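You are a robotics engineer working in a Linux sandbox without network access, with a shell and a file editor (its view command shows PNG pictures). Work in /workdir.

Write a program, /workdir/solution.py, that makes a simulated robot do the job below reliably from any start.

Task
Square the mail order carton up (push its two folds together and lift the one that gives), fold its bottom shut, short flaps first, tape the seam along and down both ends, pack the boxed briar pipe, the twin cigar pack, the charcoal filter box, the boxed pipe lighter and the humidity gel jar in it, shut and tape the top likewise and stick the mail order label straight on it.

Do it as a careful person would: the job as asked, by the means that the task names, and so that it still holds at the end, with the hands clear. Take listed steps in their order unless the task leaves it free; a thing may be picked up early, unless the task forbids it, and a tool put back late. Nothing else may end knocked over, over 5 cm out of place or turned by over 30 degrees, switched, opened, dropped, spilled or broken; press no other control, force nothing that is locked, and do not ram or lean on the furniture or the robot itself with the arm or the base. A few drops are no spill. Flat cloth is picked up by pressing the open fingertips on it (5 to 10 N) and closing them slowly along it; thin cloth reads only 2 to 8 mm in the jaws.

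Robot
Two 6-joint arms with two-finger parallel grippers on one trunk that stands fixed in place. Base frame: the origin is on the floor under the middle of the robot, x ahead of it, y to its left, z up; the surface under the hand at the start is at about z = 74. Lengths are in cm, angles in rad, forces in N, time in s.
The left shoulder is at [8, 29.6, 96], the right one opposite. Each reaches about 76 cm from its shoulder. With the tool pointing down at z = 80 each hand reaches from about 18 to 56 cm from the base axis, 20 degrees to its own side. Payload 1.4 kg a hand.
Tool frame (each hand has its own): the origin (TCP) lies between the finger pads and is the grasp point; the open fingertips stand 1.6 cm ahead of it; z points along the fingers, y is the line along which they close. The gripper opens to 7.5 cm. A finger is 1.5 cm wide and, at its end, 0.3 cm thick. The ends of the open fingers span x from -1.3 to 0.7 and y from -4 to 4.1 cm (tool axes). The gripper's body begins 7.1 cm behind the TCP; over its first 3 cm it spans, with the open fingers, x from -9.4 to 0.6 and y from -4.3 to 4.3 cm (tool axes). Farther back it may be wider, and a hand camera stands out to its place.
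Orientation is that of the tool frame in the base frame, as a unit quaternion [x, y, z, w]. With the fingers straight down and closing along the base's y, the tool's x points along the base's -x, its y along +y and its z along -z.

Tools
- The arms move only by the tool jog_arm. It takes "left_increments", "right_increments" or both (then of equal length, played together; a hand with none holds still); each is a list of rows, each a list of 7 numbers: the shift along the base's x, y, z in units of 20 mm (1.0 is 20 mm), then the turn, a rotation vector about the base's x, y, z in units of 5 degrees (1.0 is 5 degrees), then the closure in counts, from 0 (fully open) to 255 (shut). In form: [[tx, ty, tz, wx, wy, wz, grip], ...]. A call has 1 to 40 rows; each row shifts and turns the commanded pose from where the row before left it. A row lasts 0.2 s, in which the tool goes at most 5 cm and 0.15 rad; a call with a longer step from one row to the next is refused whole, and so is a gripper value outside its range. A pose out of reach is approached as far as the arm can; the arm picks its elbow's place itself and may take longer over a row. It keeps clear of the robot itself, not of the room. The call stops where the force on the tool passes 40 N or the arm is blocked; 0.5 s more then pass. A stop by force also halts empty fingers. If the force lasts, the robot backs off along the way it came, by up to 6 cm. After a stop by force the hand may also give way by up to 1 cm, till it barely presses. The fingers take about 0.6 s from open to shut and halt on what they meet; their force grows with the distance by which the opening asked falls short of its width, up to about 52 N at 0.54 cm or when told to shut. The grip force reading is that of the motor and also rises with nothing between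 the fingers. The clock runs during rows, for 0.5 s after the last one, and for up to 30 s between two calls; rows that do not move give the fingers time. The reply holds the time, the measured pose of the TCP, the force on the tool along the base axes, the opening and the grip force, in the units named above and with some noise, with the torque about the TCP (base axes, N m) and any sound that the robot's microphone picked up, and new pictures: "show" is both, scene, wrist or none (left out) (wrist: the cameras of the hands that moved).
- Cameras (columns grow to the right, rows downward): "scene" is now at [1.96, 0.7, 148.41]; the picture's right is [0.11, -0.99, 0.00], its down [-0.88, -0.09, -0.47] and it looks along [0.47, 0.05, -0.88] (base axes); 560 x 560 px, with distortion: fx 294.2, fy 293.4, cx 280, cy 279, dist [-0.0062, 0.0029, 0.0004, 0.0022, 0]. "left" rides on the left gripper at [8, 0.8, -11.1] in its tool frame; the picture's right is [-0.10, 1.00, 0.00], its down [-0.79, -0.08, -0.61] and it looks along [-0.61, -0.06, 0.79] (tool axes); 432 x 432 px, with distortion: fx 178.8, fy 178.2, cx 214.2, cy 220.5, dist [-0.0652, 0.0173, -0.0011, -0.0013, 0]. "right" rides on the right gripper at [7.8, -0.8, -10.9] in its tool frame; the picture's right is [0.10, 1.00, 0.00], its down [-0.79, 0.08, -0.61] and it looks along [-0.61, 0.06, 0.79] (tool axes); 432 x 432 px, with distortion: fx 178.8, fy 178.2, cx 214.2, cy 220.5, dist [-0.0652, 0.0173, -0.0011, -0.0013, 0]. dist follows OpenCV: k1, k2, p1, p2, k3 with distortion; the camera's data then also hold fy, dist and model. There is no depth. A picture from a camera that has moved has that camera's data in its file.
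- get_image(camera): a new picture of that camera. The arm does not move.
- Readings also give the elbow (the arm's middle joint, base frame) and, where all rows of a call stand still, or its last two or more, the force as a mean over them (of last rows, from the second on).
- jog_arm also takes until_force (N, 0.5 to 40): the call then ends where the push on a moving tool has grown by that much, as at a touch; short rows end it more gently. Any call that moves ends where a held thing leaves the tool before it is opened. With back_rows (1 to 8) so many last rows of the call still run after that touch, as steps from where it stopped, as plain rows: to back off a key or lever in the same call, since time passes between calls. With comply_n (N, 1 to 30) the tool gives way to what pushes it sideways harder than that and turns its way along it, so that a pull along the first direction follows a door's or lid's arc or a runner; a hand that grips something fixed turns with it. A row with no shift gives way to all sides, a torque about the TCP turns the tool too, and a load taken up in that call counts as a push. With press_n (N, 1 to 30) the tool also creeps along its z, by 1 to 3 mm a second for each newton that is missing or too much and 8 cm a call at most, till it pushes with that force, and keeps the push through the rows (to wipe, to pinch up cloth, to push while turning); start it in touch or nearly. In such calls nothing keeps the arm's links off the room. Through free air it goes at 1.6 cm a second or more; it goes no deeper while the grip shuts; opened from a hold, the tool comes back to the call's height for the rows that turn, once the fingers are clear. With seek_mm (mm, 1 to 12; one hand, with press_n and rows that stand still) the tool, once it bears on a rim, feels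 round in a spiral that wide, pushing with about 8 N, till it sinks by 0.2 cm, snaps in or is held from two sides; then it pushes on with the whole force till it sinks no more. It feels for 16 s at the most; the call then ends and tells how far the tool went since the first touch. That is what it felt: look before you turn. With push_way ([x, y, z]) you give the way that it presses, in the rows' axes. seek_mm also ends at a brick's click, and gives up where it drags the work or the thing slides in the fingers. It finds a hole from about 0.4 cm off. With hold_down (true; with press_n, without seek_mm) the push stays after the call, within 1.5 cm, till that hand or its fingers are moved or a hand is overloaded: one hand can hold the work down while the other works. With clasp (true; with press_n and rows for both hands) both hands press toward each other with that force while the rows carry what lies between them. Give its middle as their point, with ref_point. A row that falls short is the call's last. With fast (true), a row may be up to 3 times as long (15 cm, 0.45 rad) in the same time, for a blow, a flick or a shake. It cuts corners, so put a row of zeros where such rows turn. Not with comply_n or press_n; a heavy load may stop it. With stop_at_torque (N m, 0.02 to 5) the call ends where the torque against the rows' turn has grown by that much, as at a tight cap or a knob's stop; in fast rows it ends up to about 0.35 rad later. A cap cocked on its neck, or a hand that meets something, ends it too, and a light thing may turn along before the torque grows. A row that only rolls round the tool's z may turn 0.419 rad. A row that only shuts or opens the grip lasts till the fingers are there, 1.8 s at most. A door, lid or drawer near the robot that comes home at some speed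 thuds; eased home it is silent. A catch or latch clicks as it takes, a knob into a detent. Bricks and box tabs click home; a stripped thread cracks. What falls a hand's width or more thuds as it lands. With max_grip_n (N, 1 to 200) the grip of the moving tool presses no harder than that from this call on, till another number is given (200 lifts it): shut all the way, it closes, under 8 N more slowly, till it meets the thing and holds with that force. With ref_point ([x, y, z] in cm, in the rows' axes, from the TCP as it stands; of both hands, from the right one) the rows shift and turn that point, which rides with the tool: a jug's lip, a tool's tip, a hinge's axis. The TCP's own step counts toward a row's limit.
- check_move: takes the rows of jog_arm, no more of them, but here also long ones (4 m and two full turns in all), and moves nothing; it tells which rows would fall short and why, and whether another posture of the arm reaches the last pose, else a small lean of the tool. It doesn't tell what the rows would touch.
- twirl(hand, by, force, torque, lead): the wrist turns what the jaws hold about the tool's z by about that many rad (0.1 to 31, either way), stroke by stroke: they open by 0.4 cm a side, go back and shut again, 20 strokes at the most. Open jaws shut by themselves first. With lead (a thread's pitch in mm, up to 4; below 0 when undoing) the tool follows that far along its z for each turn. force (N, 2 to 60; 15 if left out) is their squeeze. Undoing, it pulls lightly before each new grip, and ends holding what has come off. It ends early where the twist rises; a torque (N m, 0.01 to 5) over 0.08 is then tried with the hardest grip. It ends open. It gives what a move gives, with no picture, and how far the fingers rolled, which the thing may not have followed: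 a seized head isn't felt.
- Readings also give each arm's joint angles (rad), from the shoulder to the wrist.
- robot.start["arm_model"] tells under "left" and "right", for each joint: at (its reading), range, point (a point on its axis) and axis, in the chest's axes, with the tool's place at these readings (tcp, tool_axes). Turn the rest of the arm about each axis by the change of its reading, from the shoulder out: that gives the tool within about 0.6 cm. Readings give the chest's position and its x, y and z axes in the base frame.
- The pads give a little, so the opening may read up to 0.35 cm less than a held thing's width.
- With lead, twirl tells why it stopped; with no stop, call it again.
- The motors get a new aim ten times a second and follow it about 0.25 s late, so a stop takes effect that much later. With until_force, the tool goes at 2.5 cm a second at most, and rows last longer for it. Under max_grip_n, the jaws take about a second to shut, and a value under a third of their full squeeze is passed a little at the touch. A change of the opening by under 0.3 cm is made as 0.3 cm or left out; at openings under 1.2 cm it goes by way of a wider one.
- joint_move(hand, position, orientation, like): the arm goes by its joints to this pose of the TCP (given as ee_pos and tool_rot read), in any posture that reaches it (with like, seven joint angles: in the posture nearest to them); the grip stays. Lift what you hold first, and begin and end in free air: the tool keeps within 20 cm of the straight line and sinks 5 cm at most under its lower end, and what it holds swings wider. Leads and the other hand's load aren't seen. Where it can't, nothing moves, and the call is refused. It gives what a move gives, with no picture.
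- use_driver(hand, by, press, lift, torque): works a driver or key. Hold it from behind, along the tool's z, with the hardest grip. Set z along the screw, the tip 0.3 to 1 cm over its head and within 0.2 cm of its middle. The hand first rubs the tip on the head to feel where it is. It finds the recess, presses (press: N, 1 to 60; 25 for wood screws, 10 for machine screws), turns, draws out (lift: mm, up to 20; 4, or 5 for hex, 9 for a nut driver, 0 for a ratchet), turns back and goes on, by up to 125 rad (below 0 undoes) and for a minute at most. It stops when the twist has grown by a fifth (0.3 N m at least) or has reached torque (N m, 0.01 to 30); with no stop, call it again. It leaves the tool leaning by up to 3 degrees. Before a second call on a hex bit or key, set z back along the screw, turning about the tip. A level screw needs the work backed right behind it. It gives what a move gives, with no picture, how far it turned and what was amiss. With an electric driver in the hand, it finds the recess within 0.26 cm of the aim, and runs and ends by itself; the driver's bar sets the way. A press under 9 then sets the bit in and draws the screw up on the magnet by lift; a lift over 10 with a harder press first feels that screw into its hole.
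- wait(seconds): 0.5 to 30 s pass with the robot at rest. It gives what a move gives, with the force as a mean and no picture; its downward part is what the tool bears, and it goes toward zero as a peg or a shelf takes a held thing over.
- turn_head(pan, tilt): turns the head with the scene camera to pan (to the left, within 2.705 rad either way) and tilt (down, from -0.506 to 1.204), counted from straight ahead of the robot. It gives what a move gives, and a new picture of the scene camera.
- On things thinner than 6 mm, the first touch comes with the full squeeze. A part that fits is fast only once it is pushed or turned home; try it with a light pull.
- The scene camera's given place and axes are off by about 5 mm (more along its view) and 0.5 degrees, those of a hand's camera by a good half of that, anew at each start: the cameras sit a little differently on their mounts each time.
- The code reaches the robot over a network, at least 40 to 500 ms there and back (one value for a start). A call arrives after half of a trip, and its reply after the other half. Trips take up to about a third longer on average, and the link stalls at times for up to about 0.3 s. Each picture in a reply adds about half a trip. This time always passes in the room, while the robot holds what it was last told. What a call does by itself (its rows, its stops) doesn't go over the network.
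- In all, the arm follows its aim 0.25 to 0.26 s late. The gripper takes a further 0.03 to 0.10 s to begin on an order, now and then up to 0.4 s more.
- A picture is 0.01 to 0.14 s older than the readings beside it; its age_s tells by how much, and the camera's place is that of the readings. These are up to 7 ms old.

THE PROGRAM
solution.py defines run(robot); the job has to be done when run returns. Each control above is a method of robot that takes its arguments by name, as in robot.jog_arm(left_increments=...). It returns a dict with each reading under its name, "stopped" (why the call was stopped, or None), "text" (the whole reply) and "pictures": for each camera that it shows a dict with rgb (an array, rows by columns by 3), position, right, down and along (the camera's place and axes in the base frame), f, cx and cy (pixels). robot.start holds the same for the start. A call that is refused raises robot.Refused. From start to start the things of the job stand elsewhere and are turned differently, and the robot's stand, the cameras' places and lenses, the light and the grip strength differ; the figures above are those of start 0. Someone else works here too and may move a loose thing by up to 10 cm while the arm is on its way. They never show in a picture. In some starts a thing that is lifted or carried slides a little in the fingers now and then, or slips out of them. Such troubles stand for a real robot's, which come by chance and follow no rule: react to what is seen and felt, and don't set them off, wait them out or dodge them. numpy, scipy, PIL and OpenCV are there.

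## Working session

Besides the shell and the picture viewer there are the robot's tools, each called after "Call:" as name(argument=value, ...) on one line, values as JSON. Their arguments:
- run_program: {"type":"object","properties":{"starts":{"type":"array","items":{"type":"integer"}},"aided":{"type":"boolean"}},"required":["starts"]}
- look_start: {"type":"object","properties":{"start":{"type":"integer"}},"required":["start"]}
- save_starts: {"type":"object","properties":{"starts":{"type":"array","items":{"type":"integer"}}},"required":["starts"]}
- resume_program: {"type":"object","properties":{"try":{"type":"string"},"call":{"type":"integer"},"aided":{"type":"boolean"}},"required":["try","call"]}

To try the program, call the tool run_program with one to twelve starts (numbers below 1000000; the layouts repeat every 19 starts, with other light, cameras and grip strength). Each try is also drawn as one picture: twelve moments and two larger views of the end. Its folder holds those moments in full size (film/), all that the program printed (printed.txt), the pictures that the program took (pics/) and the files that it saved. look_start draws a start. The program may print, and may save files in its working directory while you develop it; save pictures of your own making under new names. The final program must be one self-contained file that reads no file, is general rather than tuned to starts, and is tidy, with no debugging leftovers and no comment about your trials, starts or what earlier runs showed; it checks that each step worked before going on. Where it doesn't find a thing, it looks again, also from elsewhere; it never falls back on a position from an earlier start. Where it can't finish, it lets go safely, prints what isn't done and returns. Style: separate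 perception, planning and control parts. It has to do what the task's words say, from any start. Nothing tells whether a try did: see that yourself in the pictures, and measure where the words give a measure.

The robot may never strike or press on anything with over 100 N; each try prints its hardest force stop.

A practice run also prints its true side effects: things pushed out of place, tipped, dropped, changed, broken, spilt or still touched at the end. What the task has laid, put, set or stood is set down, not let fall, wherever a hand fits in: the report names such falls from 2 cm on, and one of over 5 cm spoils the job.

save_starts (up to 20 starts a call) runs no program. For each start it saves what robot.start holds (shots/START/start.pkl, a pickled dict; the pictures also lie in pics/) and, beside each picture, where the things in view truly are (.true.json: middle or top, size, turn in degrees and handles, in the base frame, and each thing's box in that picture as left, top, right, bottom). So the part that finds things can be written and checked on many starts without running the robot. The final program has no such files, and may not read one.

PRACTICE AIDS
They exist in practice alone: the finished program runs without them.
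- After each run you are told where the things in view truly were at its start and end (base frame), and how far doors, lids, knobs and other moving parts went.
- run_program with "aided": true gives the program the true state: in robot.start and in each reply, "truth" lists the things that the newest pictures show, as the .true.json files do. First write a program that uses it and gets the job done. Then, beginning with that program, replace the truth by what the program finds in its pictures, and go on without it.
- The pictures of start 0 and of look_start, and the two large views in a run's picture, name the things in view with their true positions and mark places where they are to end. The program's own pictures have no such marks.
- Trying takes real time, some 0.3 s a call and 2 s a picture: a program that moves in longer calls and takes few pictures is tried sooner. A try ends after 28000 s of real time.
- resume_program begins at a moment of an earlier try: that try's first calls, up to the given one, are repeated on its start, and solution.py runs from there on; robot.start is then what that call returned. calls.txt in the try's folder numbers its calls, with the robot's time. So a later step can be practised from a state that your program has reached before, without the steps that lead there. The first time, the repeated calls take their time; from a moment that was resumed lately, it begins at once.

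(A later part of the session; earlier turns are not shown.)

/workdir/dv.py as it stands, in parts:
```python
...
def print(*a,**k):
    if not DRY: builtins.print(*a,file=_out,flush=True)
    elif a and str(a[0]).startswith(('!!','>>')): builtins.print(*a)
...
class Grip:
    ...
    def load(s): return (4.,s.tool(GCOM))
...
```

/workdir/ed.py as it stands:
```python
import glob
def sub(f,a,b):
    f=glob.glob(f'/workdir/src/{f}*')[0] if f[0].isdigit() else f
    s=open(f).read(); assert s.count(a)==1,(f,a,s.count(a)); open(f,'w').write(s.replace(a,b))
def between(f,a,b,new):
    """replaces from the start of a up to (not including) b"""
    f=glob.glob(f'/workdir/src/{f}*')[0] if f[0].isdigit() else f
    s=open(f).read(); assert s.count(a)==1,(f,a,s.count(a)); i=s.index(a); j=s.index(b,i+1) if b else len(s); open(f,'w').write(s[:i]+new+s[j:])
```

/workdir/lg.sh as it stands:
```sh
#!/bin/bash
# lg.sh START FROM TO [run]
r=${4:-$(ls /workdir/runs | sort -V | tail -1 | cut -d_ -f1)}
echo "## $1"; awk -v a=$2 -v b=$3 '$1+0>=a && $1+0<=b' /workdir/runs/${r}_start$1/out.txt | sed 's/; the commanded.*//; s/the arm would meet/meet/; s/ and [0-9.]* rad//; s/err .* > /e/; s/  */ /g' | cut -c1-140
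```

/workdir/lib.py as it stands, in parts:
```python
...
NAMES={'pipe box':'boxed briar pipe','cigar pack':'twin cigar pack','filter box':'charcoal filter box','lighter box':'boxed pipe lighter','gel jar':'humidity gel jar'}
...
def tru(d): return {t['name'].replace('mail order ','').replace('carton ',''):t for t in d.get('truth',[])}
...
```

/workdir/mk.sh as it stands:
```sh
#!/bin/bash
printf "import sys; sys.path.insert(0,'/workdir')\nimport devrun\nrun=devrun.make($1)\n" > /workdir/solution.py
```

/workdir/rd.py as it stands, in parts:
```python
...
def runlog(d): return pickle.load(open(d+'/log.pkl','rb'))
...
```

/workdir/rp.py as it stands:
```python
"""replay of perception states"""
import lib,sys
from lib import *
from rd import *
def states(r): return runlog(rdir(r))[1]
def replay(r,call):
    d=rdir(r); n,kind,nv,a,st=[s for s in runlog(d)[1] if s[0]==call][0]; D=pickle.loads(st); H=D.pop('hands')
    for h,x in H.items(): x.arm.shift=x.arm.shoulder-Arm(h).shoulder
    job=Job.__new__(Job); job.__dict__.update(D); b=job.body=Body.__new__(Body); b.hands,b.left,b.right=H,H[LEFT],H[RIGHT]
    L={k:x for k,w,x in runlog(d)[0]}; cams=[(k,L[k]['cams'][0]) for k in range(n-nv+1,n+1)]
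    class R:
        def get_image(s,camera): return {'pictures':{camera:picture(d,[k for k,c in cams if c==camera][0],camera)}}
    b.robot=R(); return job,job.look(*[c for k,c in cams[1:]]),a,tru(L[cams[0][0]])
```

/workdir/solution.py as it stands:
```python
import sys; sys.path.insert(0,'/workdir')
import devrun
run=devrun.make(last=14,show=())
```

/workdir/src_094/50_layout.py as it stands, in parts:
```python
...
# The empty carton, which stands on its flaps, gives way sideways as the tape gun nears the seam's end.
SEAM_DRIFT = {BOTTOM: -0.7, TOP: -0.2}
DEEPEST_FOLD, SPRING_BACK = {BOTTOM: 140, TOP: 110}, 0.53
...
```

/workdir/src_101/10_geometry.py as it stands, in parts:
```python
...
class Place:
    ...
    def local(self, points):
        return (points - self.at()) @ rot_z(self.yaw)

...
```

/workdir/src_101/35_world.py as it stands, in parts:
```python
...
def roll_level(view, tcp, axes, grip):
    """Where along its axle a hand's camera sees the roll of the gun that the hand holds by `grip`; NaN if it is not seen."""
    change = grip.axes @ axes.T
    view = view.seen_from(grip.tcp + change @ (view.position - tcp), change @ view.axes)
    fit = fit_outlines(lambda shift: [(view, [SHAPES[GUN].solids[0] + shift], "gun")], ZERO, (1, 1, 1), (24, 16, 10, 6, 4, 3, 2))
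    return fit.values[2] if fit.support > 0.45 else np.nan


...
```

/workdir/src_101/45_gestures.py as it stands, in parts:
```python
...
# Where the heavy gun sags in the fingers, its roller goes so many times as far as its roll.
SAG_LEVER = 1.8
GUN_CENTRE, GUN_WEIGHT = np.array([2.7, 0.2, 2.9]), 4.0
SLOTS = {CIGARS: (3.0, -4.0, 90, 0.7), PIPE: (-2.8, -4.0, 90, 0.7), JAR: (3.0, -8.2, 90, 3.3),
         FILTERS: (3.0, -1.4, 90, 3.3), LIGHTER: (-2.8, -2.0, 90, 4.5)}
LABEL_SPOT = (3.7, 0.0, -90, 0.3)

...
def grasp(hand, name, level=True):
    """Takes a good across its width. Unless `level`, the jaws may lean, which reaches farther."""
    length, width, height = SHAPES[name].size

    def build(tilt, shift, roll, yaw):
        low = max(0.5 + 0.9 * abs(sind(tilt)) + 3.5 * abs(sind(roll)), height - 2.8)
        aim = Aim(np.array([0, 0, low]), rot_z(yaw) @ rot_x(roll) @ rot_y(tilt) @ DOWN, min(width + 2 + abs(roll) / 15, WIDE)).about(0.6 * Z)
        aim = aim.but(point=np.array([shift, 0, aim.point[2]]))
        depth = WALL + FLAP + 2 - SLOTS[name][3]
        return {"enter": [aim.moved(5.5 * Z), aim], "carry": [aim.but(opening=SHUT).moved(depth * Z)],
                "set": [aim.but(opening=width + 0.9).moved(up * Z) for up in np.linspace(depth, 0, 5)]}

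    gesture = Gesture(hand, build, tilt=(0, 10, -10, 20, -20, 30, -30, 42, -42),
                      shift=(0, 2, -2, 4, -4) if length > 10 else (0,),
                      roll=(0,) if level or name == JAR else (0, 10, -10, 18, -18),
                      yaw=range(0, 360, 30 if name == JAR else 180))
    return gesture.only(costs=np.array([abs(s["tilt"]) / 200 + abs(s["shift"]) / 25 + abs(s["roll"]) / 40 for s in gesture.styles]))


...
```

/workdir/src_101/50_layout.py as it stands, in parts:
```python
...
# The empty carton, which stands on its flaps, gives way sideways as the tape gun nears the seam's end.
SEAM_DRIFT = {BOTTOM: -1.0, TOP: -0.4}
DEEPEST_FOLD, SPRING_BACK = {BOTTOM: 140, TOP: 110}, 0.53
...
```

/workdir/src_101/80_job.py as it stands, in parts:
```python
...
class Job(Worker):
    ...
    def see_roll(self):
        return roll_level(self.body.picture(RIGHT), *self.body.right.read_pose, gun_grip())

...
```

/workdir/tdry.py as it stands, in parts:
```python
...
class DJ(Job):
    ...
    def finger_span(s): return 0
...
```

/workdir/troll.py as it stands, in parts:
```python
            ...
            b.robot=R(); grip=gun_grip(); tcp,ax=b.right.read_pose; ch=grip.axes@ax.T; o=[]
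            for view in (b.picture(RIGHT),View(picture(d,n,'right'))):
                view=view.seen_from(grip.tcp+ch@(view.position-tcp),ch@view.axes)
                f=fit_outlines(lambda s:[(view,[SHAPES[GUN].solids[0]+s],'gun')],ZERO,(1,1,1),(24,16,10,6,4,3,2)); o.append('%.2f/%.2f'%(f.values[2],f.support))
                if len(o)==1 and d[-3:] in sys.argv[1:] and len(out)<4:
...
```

View /workdir/v/a.png

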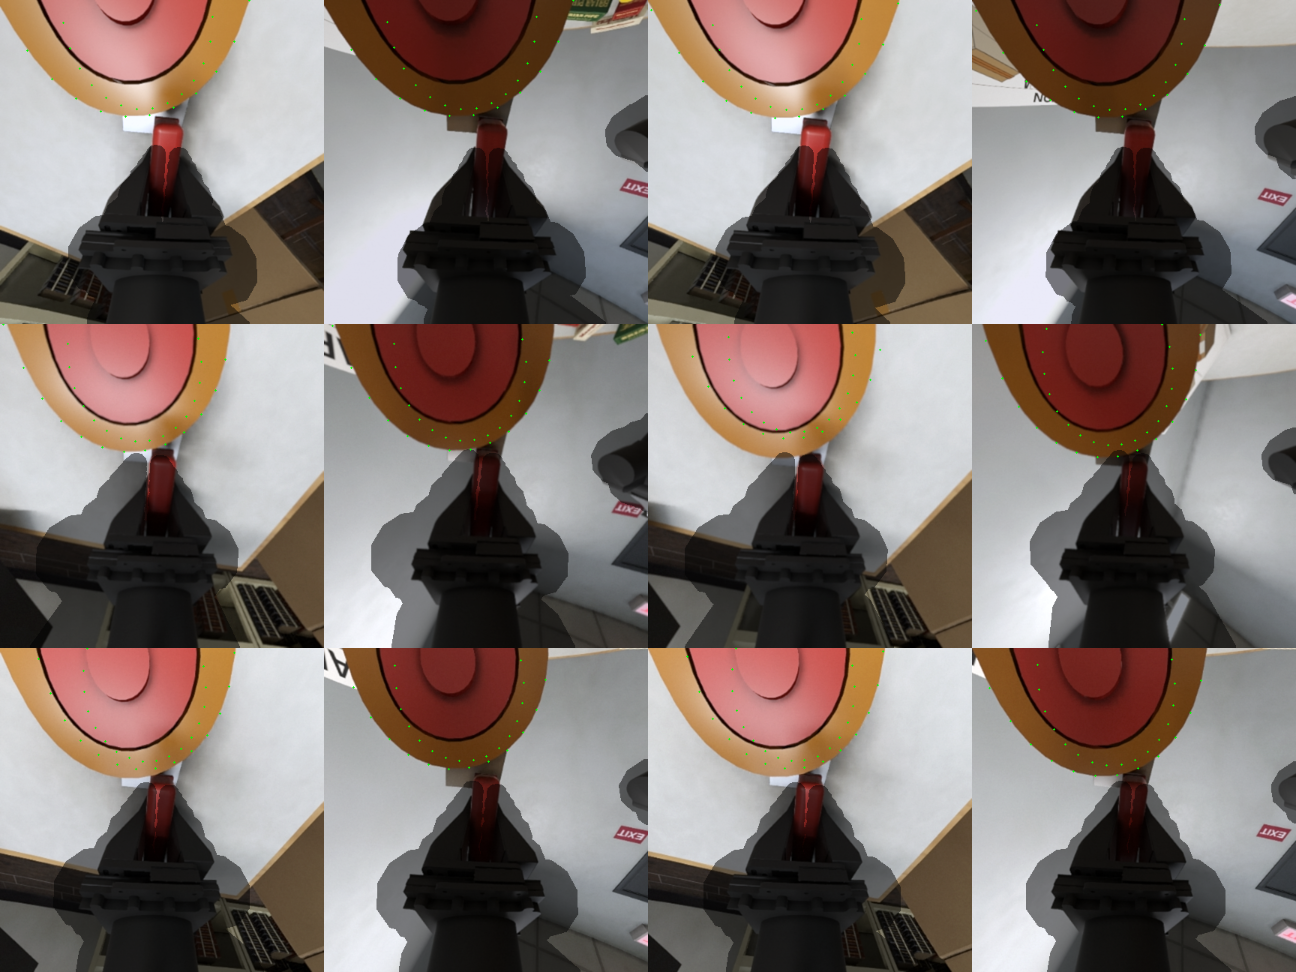

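```bash
cd /workdir && export OMP_NUM_THREADS=1; sed -i "s/for view in (b.picture(RIGHT),View(picture(d,n,'right'))):/for col in ('card','r1','r2'):/; s/view=view.seen_from(grip.tcp+ch/view=b.picture(RIGHT); view=view.seen_from(grip.tcp+ch/; s/+s\],'gun')/+s],col)/; s/^ims=\[\]/ims=[]; COLOURS['r1']=((-20,48),(0.25,1),(0.06,9)); COLOURS['r2']=((-20,48),(0.33,1),(0.1,9))/" troll.py && python3 troll.py
```

```text
252 0.14/1.00 0.14/0.93 0.14/0.93 | -0.64/0.68 -0.64/0.68 -0.64/0.68 | 0.33/0.96 0.33/0.96 0.33/0.96 | -0.97/0.68 -0.97/0.68 -0.97/0.68
253 1.30/1.00 1.30/1.00 1.30/1.00 | 1.27/0.77 1.27/0.77 1.27/0.77 | 1.29/1.00 1.29/1.00 1.29/1.00 | 1.15/0.77 1.15/0.77 1.15/0.77
254 0.18/0.96 0.18/0.92 0.18/0.96 | 0.08/0.76 0.08/0.76 0.08/0.76 | 0.27/0.96 0.27/0.92 0.27/0.92 | 0.14/0.76 0.14/0.76 0.14/0.76
255 -0.17/1.00 -0.17/0.93 -0.17/0.93 | -0.25/0.74 -0.25/0.74 -0.25/0.78 | -0.37/0.96 -0.37/0.93 -0.37/0.93 | -0.44/0.79 -0.44/0.79 -0.44/0.82
256 0.11/1.00 0.11/0.96 0.11/0.96 | 0.10/0.85 0.10/0.81 0.10/0.81 | 0.05/1.00 0.05/0.96 0.05/0.96 | 0.07/0.77 0.07/0.77 0.07/0.77
257 0.68/1.00 0.68/1.00 0.68/1.00 | 0.29/0.75 0.29/0.75 0.29/0.75 | 0.64/1.00 0.64/0.96 0.64/0.96 | 0.53/0.71 0.55/0.67 0.52/0.71
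258 -0.73/1.00 -0.73/0.93 -0.73/0.93 | -0.74/0.97 -0.74/0.90 -0.74/0.93 | -0.63/1.00 -0.63/0.93 -0.63/0.93 | -1.10/0.75 -1.12/0.68 -1.12/0.71
259 0.27/0.96 0.27/0.96 0.27/0.96 | 0.19/0.88 0.19/0.88 0.18/0.88 | 0.23/0.96 0.23/0.96 0.23/0.96 | 0.26/0.77 0.26/0.77 0.26/0.77
260 0.87/1.00 0.87/0.96 0.87/1.00 | 0.86/0.86 0.86/0.86 0.86/0.86 | 0.66/1.00 0.66/0.96 0.66/0.96 | 0.54/0.71 0.54/0.71 0.54/0.71
261 -0.07/1.00 -0.07/0.96 -0.07/1.00 | -0.09/0.85 -0.09/0.81 -0.09/0.81 | -0.03/1.00 -0.03/0.96 -0.03/0.96 | -0.18/0.88 -0.18/0.81 -0.18/0.81
262 0.71/1.00 0.71/0.92 0.71/0.92 | 0.59/0.84 0.58/0.80 0.58/0.80 | 0.67/0.96 0.66/0.92 0.66/0.92 | 0.55/0.81 0.55/0.77 0.55/0.81 | 0.66/1.00 0.66/0.96 0.66/1.00 | 0.67/0.77 0.67/0.77 0.67/0.81
263 0.73/1.00 0.72/0.96 0.73/0.96 | -0.37/0.69 -0.37/0.69 -0.37/0.69 | 0.74/0.96 0.74/0.92 0.74/0.96 | 0.61/0.85 0.61/0.81 0.61/0.85 | 0.73/1.00 0.73/0.92 0.73/0.96 | 0.71/0.88 0.71/0.85 0.71/0.85
```

```bash
cd /workdir && cat > e.py <<'E'
from ed import *
sub('35','''+ shift], "gun")]''','''+ shift], "card")]''')
sub('45','SAG_LEVER = 1.8','SAG_LEVER = 2.1')
sub('50','SEAM_DRIFT = {BOTTOM: -1.0, TOP: -0.4}','SEAM_DRIFT = {BOTTOM: -0.7, TOP: -0.2}')
E
python3 e.py; ./lg.sh 261 44 112 101 | cut -c1-140 | grep -v "go100\|plan"; ./lg.sh 262 112 150 101 | cut -c1-140| grep -v "go100"
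```

```text
## 261
51 CONFIRM flat carton 1 (44.9,2.0,8.0) 
52 crack_fold129 L(-0.0,-0.0,0.0) R(0.1,0.1,0.2) 
53 crack_fold130 
54 crack_fold131 L(0.3,0.2,-0.0) R(-0.8,1.1,-0.2) 
55 crack_fold135 L(0.8,-0.1,0.0) R(-0.4,1.3,0.4) 
56 crack_fold137 L(0.4,0.3,-0.1) R(0.5,-1.5,-0.2) 
57 crack_fold135 L(-0.9,-5.4,2.0) R(-3.5,10.1,5.4) W50 
57 PRINT Trouble: the fingers have slid over the folds.
58 attempt36/let_go236 L(-0.0,0.3,-0.4) W45 
59 attempt36/back_off247 L(-0.1,0.0,-0.3) W35 
60 attempt36/back_off247 R(0.2,-0.1,-0.2) 
68 CONFIRM flat carton 1 (46.5,1.2,5.0) 
69 bring_to_o96/drag_to201 L(2.5,-0.5,0.2) R(0.7,-0.8,0.4) W2 
70 bring_to_o96/drag_to202 L(-0.1,0.2,-0.5) R(-0.0,-0.3,-0.5) 
78 CONFIRM flat carton 1 (43.4,1.5,11.1) 
79 crack_fold129 L(-0.1,0.0,-0.1) R(0.2,0.1,0.1) 
80 crack_fold130 L(-0.1,-0.1,-0.1) R(-0.2,0.1,-0.2) 
81 crack_fold131 L(0.1,-0.0,-0.0) R(-0.8,0.8,-0.2) 
82 crack_fold135 R(-0.4,1.5,1.1) W17 
83 crack_fold137 L(0.2,-0.8,-0.1) R(-1.5,2.4,-0.6) W51 
84 square_up118 L(0.2,0.1,-0.1) R(0.0,-2.1,-1.2) W99 
85 square_up119 L(0.1,-0.2,-0.2) R(0.1,-0.0,0.1) W35 
88 SEE 1 (45.1,1.9,6.9) s35L [-1 -1 1 0] e(0.1,0.1,-0.0)0.1
88 PRINT Trouble: the carton has not opened.
89 attempt36/let_go236 L(-0.1,0.2,0.1) R(-0.2,-0.1,-0.1) 
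90 SEE 1 (45.1,1.9,6.9) s35L [-1 -1 2 0] e(0.1,0.1,-0.0)0.1
93 SEE 1 (45.1,1.9,6.9) s35L [ 0 -1 2 0] e(0.2,0.1,-0.0)0.3
94 square_up111 L(0.0,0.0,-0.0) R(-0.2,2.4,1.0) W42 
95 square_up118 L(-0.2,-0.8,-0.1) R(-0.4,-0.2,-0.6) W114 
96 square_up119 L(-0.1,-0.3,-0.1) R(0.1,0.1,0.1) W49 
99 SEE 1 (44.5,1.1,4.6) s49L [1 1 0 0] e(-0.0,0.0,-0.0)0.1
99 ===== 3 fold the bottom shut
101 SEE 1 (44.5,1.1,4.5) s49L [2 2 0 0] e(-0.0,0.0,-0.0)0.1
102 stand_up152 R(0.0,-0.0,-0.1) 
103 stand_up153 R(-0.0,0.0,-0.1)w2.05 W54 
104 stand_up154 R(0.0,-0.1,-0.2)w0.26 W46 fb-5 
105 stand_up161 R(0.1,0.1,0.2) W66 
106 stand_up163 R(-0.2,-0.1,1.1) 
107 stand_up171/release220 R(0.0,-0.0,0.6)w3.96 
108 stand_up171/release221 R(0.1,-0.1,-0.4) 
110 SEE 1 (40.0,-6.2,-0.5) s66 [ 2 5 -2 0] e(0.0,0.1,0.1)0.1
112 SEE 1 (40.0,-6.2,-0.5) s66 [ 2 6 -2 0] e(0.0,0.1,0.1)0.1
## 262
112 glide179 R(0.1,0.2,0.5) W49 fb4 
113 move_open_209/release220 R(0.1,0.1,0.1)w3.97 fb1 
114 move_open_209/release221 R(-0.0,-0.0,0.1) 
116 SEE 1 (44.5,-4.1,-1.4) s49 [ 0 -1 2 1] e(0.0,0.1,0.1)0.2
116 plan fold_left_216 r 0.3 20 -45 88
118 SEE 1 (44.5,-4.1,-1.3) s49 [ 0 -1 1 1] e(0.0,0.1,0.1)0.2
119 fold_left_216/pinch212 R(0.0,-0.0,0.2) 
120 fold_left_216/pinch213 R(-0.0,0.0,-0.2)w0.26 
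120 plan push_flap191 l 3.3 8 0
122 SEE 1 (44.8,-4.2,-1.4) s50 [ 0 -2 2 1] e(0.0,0.1,0.0)0.2
123 push_flap192 L(0.1,-0.1,-0.2) 
124 push_flap195 L(0.3,-0.5,0.4) R(-0.2,0.3,-0.1) W81 lb10 
125 push_flap195 L(0.5,1.3,-0.3) W86 
126 push_flap195 L(1.0,2.6,0.5) R(0.1,-0.6,-0.2) 
127 push_flap195 L(1.1,2.6,0.5) W89 
128 push_flap195 
129 push_flap195 L(4.9,3.9,2.3)w0.00 R(-0.3,-0.8,-0.2) lb4 
130 push_flap195 
131 push_flap195 
132 push_flap201 L(0.7,1.0,-0.0) R(-0.3,-0.5,-0.1) W82 lb-0 
132 PRINT Trouble: a flap did not fold.
133 attempt36/let_go236 L(0.0,0.1,0.1) 
134 attempt36/back_off247 L(0.0,0.1,0.1) 
135 attempt36/release220 R(-0.0,0.1,-0.1)w3.97 W76 
136 attempt36/release221 R(0.0,-0.1,0.3) 
139 SEE 1 (42.2,-8.8,0.5) s76 [0 0 1 0] e(-0.2,0.1,0.1)0.3
139 plan fold_left_216 r 0.4 20 -55 92
141 SEE 1 (42.2,-8.8,0.6) s76 [0 0 1 0] e(-0.2,0.1,0.1)0.3
142 fold_left_216/pinch212 R(-0.1,-0.1,0.2) 
143 fold_left_216/pinch213 R(0.0,-0.1,-0.1)w0.26 W71 
143 plan push_flap191 l 0.8 8 0
145 SEE 1 (42.3,-8.0,0.5) s70 [ 0 0 -1 0] e(-0.2,0.1,0.0)0.3
146 push_flap192 L(0.1,-0.1,-0.0) 
147 push_flap195 L(0.3,-0.7,0.5) W86 lb7 
148 push_flap195 L(0.1,-0.0,0.0) R(-0.0,0.2,-0.0) lb20 
149 push_flap195 L(0.1,0.8,0.4) lb29 
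150 push_flap195 L(0.5,0.2,-0.2)w0.00 R(-0.0,0.1,-0.1) W89 lb57 
```

```bash
cd /workdir && export OMP_NUM_THREADS=1; grep -h "plan pack" runs/101_start*/out.txt | awk '{$1="";print}' | awk 'NR%2==0' | awk '{print $2,$4,$5,$6,$8}' | paste - - - - - | head -14; grep -n "def hand_balls" -A22 src/15_arm.py; cat > t.py <<'E'
from rp import *
import glob
for d in sorted(glob.glob('/workdir/runs/101_start*')):
    L,S=runlog(d); ck=int(glob.glob(d+'/ck11_*')[0].split('_')[-1][:-4]); T={}
    for n,w,x in L:
        if ck-6<=n<=ck: T.update(tru(x))
    c=pickle.load(open(glob.glob(d+'/ck11_*')[0],'rb'))[1]['world'].carton
    print(d[-3:],*[n[:3]+str((c.place.local(np.array(T[NAMES[n]]['centre']))-(*SLOTS[n][:2],0)).round(1)) for n in SLOTS if NAMES[n] in T])
E
python3 t.py
```

```text
pack401 0.0 -30 2 0	pack401 0.0 -20 0 0	pack401 0.0 -42 0 330	pack401 0.1 -20 0 0	pack401 0.0 -20 0 0
pack401 0.0 -30 2 0	pack401 0.0 -30 0 0	pack401 0.0 -42 0 330	pack401 0.0 -20 0 0	pack401 0.0 -10 0 0
pack401 0.0 -30 2 0	pack401 0.0 -20 0 0	pack401 0.0 -42 0 270	pack401 0.0 -10 0 0	pack401 0.0 -10 0 0
pack401 0.0 -20 2 0	pack401 0.0 -20 0 0	pack401 0.0 -42 0 60	pack401 0.0 -10 0 0	pack401 0.0 0 0 0
pack401 0.0 -20 0 180	pack401 0.0 -42 2 0	pack399 0.4 -42 0 300	pack399 0.1 -10 0 0	pack399 0.2 -20 0 0
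pack399 3.0 -42 4 0	pack399 0.8 -30 0 0	pack399 1.1 -42 0 0	pack399 3.6 -42 0 0	pack399 1.6 -20 0 0
pack399 0.1 -20 0 180	pack399 0.2 -20 0 0	pack399 0.4 -42 0 60	pack399 0.2 -10 0 0	pack399 0.1 -10 0 0
pack399 0.6 -42 4 0	pack399 0.2 -20 0 0	pack399 0.4 -42 0 300	pack399 0.1 -10 0 0	pack399 0.4 -20 0 0
pack399 0.2 -20 0 180	pack399 0.2 -20 0 0	pack399 0.6 -42 0 300	pack399 0.1 -10 0 0	pack399 0.1 -10 0 0
pack399 1.2 -30 0 0	pack399 0.6 -42 0 0	pack399 0.4 -42 0 300	pack399 0.5 -20 0 0	pack399 0.1 -10 0 0
pack399 1.5 -30 0 0	pack399 0.3 -42 2 0	pack399 0.3 -42 2 0	pack399 0.3 -42 2 0	pack399 0.4 -42 0 30
pack399 1.7 10 0 0	pack399 0.2 -20 0 0	pack399 1.1 -30 2 0	pack399 0.1 -20 0 0	pack399 0.4 -42 0 300
pack399 0.2 -10 0 0	pack399 0.1 -10 0 0			
66:def hand_balls(side, opening):
67-    """Balls (x, y, z, radius) that fill the gripper and its camera, in tool axes."""
68-    balls = [(8.1, 0.8 * side, -12.1, 2.0)]
69-    balls += [(x, 0, -12.1, 0.9) for x in (0, 1.8, 3.6, 5.4)]
70-    balls += [(-4.4, 0, z, 3.1) for z in (-10.5, -14, -17)]
71-    balls += [(x, y, -8.1, 1.1) for x in (-8.5, -6.4, -4.4, -2.4, -0.3) for y in (-3.3, 3.3)]
72-    balls += [(x, y, -8.1, 1.1) for x in (-8.5, -0.3) for y in (-1.1, 1.1)]
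73-    for z, heel in ((1.4, -1.0), (0.4, -2.0), (-0.8, -3.2), (-2.2, -4.5), (-3.9, -6.2), (-6.1, -9.4)):
74-        radius = min(0.15 + 0.135 * (1.6 - z), 1.1)
75-        for x in np.linspace(0.65 - radius, heel + radius, 2 + int(-heel / 4)):
76-            balls += [(x, s * (opening / 2 + radius), z, radius) for s in (-1, 1)]
77-    return np.array(balls)
78-
79-
80-class Arm:
81-    """Kinematics of one arm, whose true joint angles are its readings plus offsets."""
82-
83-    LINKS = np.array([[0, 0, 0], [2, 0, 0], [0, 0, 26.4], [-6, 0, 24.5], [0, 0, 7.4], [0, 0, 0]])
84-
85-    def __init__(self, hand, offsets=np.zeros(6), shift=ZERO):
86-        self.hand, self.side, self.offsets, self.shift = hand, SIDE[hand], offsets, shift
87-        self.shoulder = np.array([6.0, 30.0 * self.side, 96.0]) + shift
88-        self.low, self.high = JOINT_LOW + offsets, JOINT_HIGH + offsets
252 cig[-0.2  0.   2.1] pip[-0.4  0.5  2.7] gel[-0.4 -0.2  5.3] fil[-0.2 -0.2  5.1] lig[-0.2  0.4  5.9]
253 cig[-0.2 -0.4  2. ] pip[-0.6  0.6  2.6] gel[-0.4  0.1  5.3] fil[-0.1  0.   5.1] lig[-0.3  0.5  5.8]
254 cig[-0.4  0.6  2. ] pip[-0.5  0.7  2.6] gel[-0.4  0.1  5.3] fil[-0.5  0.3  5. ] lig[-0.4  0.2  5.8]
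255 cig[-0.4  1.3  2. ] pip[-0.5  0.3  2.6] gel[-0.5 -0.2  5.3] fil[-0.6 -0.3  5.1] lig[-0.3  0.1  5.8]
256 cig[0.1 1.1 2. ] pip[-0.3  1.2  2.6] gel[-0.2  0.1  5.3] fil[-0.2  0.3  5.1] lig[-0.2  0.7  5.9]
257 cig[0.3 0.4 2.1] pip[-0.5  0.7  2.6] gel[-0.5  0.9  5.4] fil[0.1 1.1 5.1] lig[-0.3  0.4  5.8]
258 cig[-0.2  0.8  2. ] pip[-0.2  0.9  2.6] gel[-0.1  0.   5.3] fil[-0.3  0.5  5.1] lig[-0.1  0.3  5.9]
259 cig[-0.1  0.6  2. ] pip[-0.2  0.7  2.6] gel[-0.2  0.   5.3] fil[-0.2  0.6  5.1] lig[-0.4  0.5  5.9]
260 cig[-0.2  0.5  2. ] pip[-0.3  1.1  2.6] gel[-0.1 -0.   5.3] fil[-0.3  0.3  5.1] lig[-0.3  0.5  5.8]
261 cig[-0.3 -0.1  2. ] pip[-0.6  0.3  2.6] gel[-0.7 -0.2  5.3] fil[-0.5 -0.   5.1] lig[-0.6  0.2  5.8]
262 cig[0.1 0.2 2. ] pip[-0.3  0.9  2.6] gel[-0.2  0.1  5.3] fil[-0.3  0.   5. ] lig[-0.4  0.5  5.8]
263 cig[-0.1  0.7  2. ] pip[-0.2  0.8  2.6] gel[-0.1  0.6  5.3] fil[-0.3  0.4  5.1] lig[-0.1  0.6  5.8]
```

```bash
cd /workdir && cat tdry.py; ls shots | tr '\n' ' '
```

```text
"""offline dry run: perfect robot, no perception"""
import lib,sys,time,traceback
from tplan import *
from multiprocessing import Pool
lib.expect=lambda c,t:None
lib.HOPELESS=1e9; lib.fit_label=lib.shows_tape=lib.shows_label=lib.shows_inside=lambda *a:None
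class FB(Body):
    def __init__(s):
        r={}
        for h in SIDE:
            q=HOME[h]; p,R,_,_=Arm(h).chain(q); r.update({h+'_joint angles':np.insert(q,2,0),h+'_grip_width':7.5,h+'_ee_pos':p,h+'_tool_rot':Rotation.from_matrix(R).as_quat()})
        super().__init__(type('R',(),{'start':r})); s.n=0; s.o=[]
    def play(s,steps,**k):
        s.n+=len(steps); miss=0; gap=99; og=99; obs=s.job.world.obstacles(but=(FLAT,GUN,*GOODS))
        for st in steps:
            for h,(q,a) in st.items():
                H=s.hands[h]; H.wanted=H.readings=q; H.aim=a; H.width=a.opening; miss=max(miss,norm(H.miss))
            a,b=s.left.balls(),s.right.balls(); g=ball_gaps(a[0],b)-a[1]; who=g.argmin() if g.min()<gap else who; gap=min(gap,g.min()); og=min(og,*((gaps(c,obs)-r).min() for c,r in(a,b)))
        w=where()
        if miss>.3: s.o.append(f'{w}:miss{miss:.1f}')
        if gap<.3: s.o.append(f'{w}:arms{gap:.1f}#{who}')
        if og<.3 and 'peel' not in w: s.o.append(f'{w}:obs{og:.1f}')
def where():
    f=[f for f in traceback.extract_stack() if '80_job' in f.filename][-1]; return f'{f.name[:9]}{f.lineno}'
class DJ(Job):
    def __init__(s,k): s.body=FB(); s.body.job=s; s.world=world(k); s.world.confirm=lambda *a:True; s.layout=s.gun_rest=s.label_style=None; s.chosen,s.doubts={},collections.Counter(); s.used=set(); s.carried,s.pinched,s.guesses={},{},[]
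    def look(s,*a): return [None]*(1+len(a))
    def slide(s,p): s.body.o.append("slide(%.0f,%.0f,%.0f)"%tuple(p)); Job.slide(s,p)
    def stick_label(s): s.body.o.append(str(list(carry_label().styles[s.label_style].values()))); Job.stick_label(s)
    def fold_left_flap(s,e): e==TOP and s.lies_inside(JAR); Job.fold_left_flap(s,e)
    def find(s,*a): pass
    def sight(s,*a): pass
    def finger_span(s): return 0
    def get_ready(s): pass
    def see_carton(s,*a,**k): return True
    def draw_nearer(s,n):
        g,fr=s.layout.plan_rake(n); Job.draw_nearer(s,n); s.world.places[n]=Place(*fr.at(-5)[:2],s.world.places[n].yaw); s.body.o.append('rake')
    def mount_edge(s,w): s.body.move(right=w['first edge']+w['landing'])
    def is_tape_cut(s): return True
    def tape(s,end): s.end=end; Job.tape(s,end)
    def hold_shut(s):
        s.note(place=s.world.carton.place.sub(yaw=-2)); p=Job.hold_shut(s); s.note(place=s.layout.taping[s.end]); return p
    def shift(s,n,g,p): s.body.o.append(n[0]+g.hand[0].upper()); Job.shift(s,n,g,p)
    def choose(s,g,p,t=CARTON):
        c=s.rate(g,p,t)
        if c.min()>LIM: s.body.o.append(f'{where()}{g.hand[0]}={c.min():.1f}')
        return c.argmin()
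    def go(s,n,goal,opening=None):
        try: Job.go(s,n,goal,opening)
        except Trouble: s.body.o.append(f'{where()}:NOROUTE{n[0]}'); s.body.swing({n:[goal]},opening)
LIM=float(sys.argv[2]) if len(sys.argv)>2 else 1.2
def one(k):
    j=DJ(k); t=time.time()
    quick=len(sys.argv)>3
    for i,F in enumerate(j.steps().values()):
        if quick and i==1: j.lay_out(); [j.world.places.pop(n) for n in GOODS]
        elif not(quick and 6<=i<=10): [f() for f in F]
    print(k,f'{time.time()-t:.0f}s',*('(%.0f,%.0f,%.0f)'%tuple(p) for L in[j.layout] for p in(L.opening,L.setting[BOTTOM],L.folding[BOTTOM],L.taping[BOTTOM],L.lying,L.setting[TOP],L.folding[TOP],L.taping[TOP])),' '.join(j.body.o),flush=True)
if __name__=='__main__':
    with Pool(2) as P: P.map(one,eval(sys.argv[1]),1)
0 1 10 100 101 102 103 104 105 106 107 108 109 11 110 111 112 113 114 115 116 117 118 119 12 120 121 122 123 124 125 126 127 128 129 13 130 131 132 133 134 135 136 137 138 139 14 140 141 142 143 144 145 146 147 148 149 15 150 151 152 153 154 155 156 157 158 159 16 160 161 162 163 164 165 166 167 168 169 17 170 171 172 173 174 175 176 177 178 18 2 25 3 4 5 6 7 8 9 
```

```bash
cd /workdir && export OMP_NUM_THREADS=1; cp -r src src_101b; python3 - <<'E'
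from ed import *
sub('/workdir/tdry.py',"    def finger_span(s)","    def see_roll(s): return 0\n    def finger_span(s)")
sub('/workdir/tdry.py',"        if quick and i==1:","        if os.environ.get('PACK') and i>10: break\n        if quick and i==1:")
sub('/workdir/tdry.py',"import lib,sys,","import os,lib,sys,")
E
(time PACK=1 python3 tdry.py 'range(19)' 1.0) 2>&1 | sort -n | awk '{printf "%s %s ",$1,$8; for(i=11;i<=NF;i++) if ($i ~ /^(pack|stage|rake|.[LR]$)/) printf "%s ",$i; print ""}' > dry_old.txt; cat dry_old.txt
```

```text
  
0 (34,0,20) fL lL pL tR 
real  
sys  
user  
1 (34,0,15) gL fL cL pL 
2 (42,10,5) gL cL fL pL tR pack399l=1.2 
3 (34,2,10) fL cL pL tR 
4 (34,2,0) gL lL cL pL fL 
5 (40,10,5) gL fL cL pL tR pack399l=1.2 
6 (40,4,-5) lL fL rake rake pL rake cR stage74r=1.5 cL fL tR pack399l=1.4 
7 (36,4,10) gL fL cL pL lL tR 
8 (40,8,0) gL rake pL fR fL tR pack399l=1.3 
9 (34,2,15) cL fL tR 
10 (46,4,0) cL lR lL stage80l=1.2 pR pL cL tR pack399l=2.1 pack399l=2.5 pack401l=1.0 lL 
11 (34,2,10) pL fL tR 
12 (34,0,20) fL cL pL lL 
13 (34,2,5) pL 
14 (40,2,-5) lL fL tR pack399l=1.3 
15 (46,6,5) fL cL lL pL stage80l=1.1 tR pack399l=1.5 pack399l=2.4 lL 
16 (38,4,-5) gL cL pL stage80l=4.8 fL pack399l=1.4 fL 
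17 (34,0,-5) lL gL fL cL pR pL 
18 (36,4,10) lL gL pL fL tR 
```

```bash
cd /workdir && export OMP_NUM_THREADS=1; cat > e.py <<'E'
from ed import *
between('45','SLOTS = {','LABEL_SPOT','''SLOTS = {PIPE: (-2.9, -4.0, 90, 0.7), CIGARS: (3.3, -4.0, 90, 0.7), FILTERS: (3.3, -7.2, 90, 3.3),
         LIGHTER: (-2.9, -2.0, 90, 4.5), JAR: (3.3, 0.3, 90, 3.3)}
''')
sub('45','''shift=(0, 2, -2, 4, -4) if length > 10 else (0,),''','''shift=[shift for shift in (0, 2, -2, 4, -4) if abs(shift) < length / 2 - 1.4],''')
E
python3 e.py; (time PACK=1 python3 tdry.py 'range(19)' 1.0) 2>&1 | sort -n | awk '{printf "%s %s ",$1,$8; for(i=11;i<=NF;i++) if ($i ~ /^(pack|stage|rake|.[LR]$)/) printf "%s ",$i; print ""}' > dry_new.txt; cat dry_new.txt
```

```text
  
0 (34,0,20) fL lL pL tR 
real  
sys  
user  
1 (34,0,15) gL fL cL pL 
2 (42,10,5) gL cL fL pL tR pack399l=1.3 
3 (34,10,5) fL cL pL tR 
4 (34,2,0) gL lL cL pL fL 
5 (40,10,5) gL fL cL pL tR pack399l=1.2 
6 (40,4,-5) lL fL rake rake pL rake cR stage74r=1.5 cL tR pack399l=1.5 
7 (34,12,5) gL fL cL pL lL tR pack399l=1.1 
8 (40,8,0) gL rake pL fR fL tR pack399l=1.4 
9 (34,10,0) cL fL tR pack399l=1.2 
10 (46,2,0) cL lR lL stage80l=1.2 pR pL cL tR pack399l=2.5 lL pack399l=1.1 
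11 (34,12,5) gL pL fL tR pack399l=1.1 
12 (34,0,20) fL cL pL lL lL 
13 (34,8,0) fL pL pack399l=1.4 
14 (40,2,-5) lL fL tR pack399l=1.4 
15 (46,6,5) fL cL lL pL stage80l=1.1 tR pack399l=1.6 lL pack399l=1.1 
16 (38,4,-5) gL cL pL stage80l=4.8 fL pack399l=1.4 
17 (34,-4,25) lL gL fL cL pR pL fL pack399l=1.1 
18 (34,10,0) lL gL pL tR pack399l=1.2 
```

```bash
cd /workdir && ./mk.sh "last=14,show=()" && cp -r src src_102
```

```text
(no output)
```

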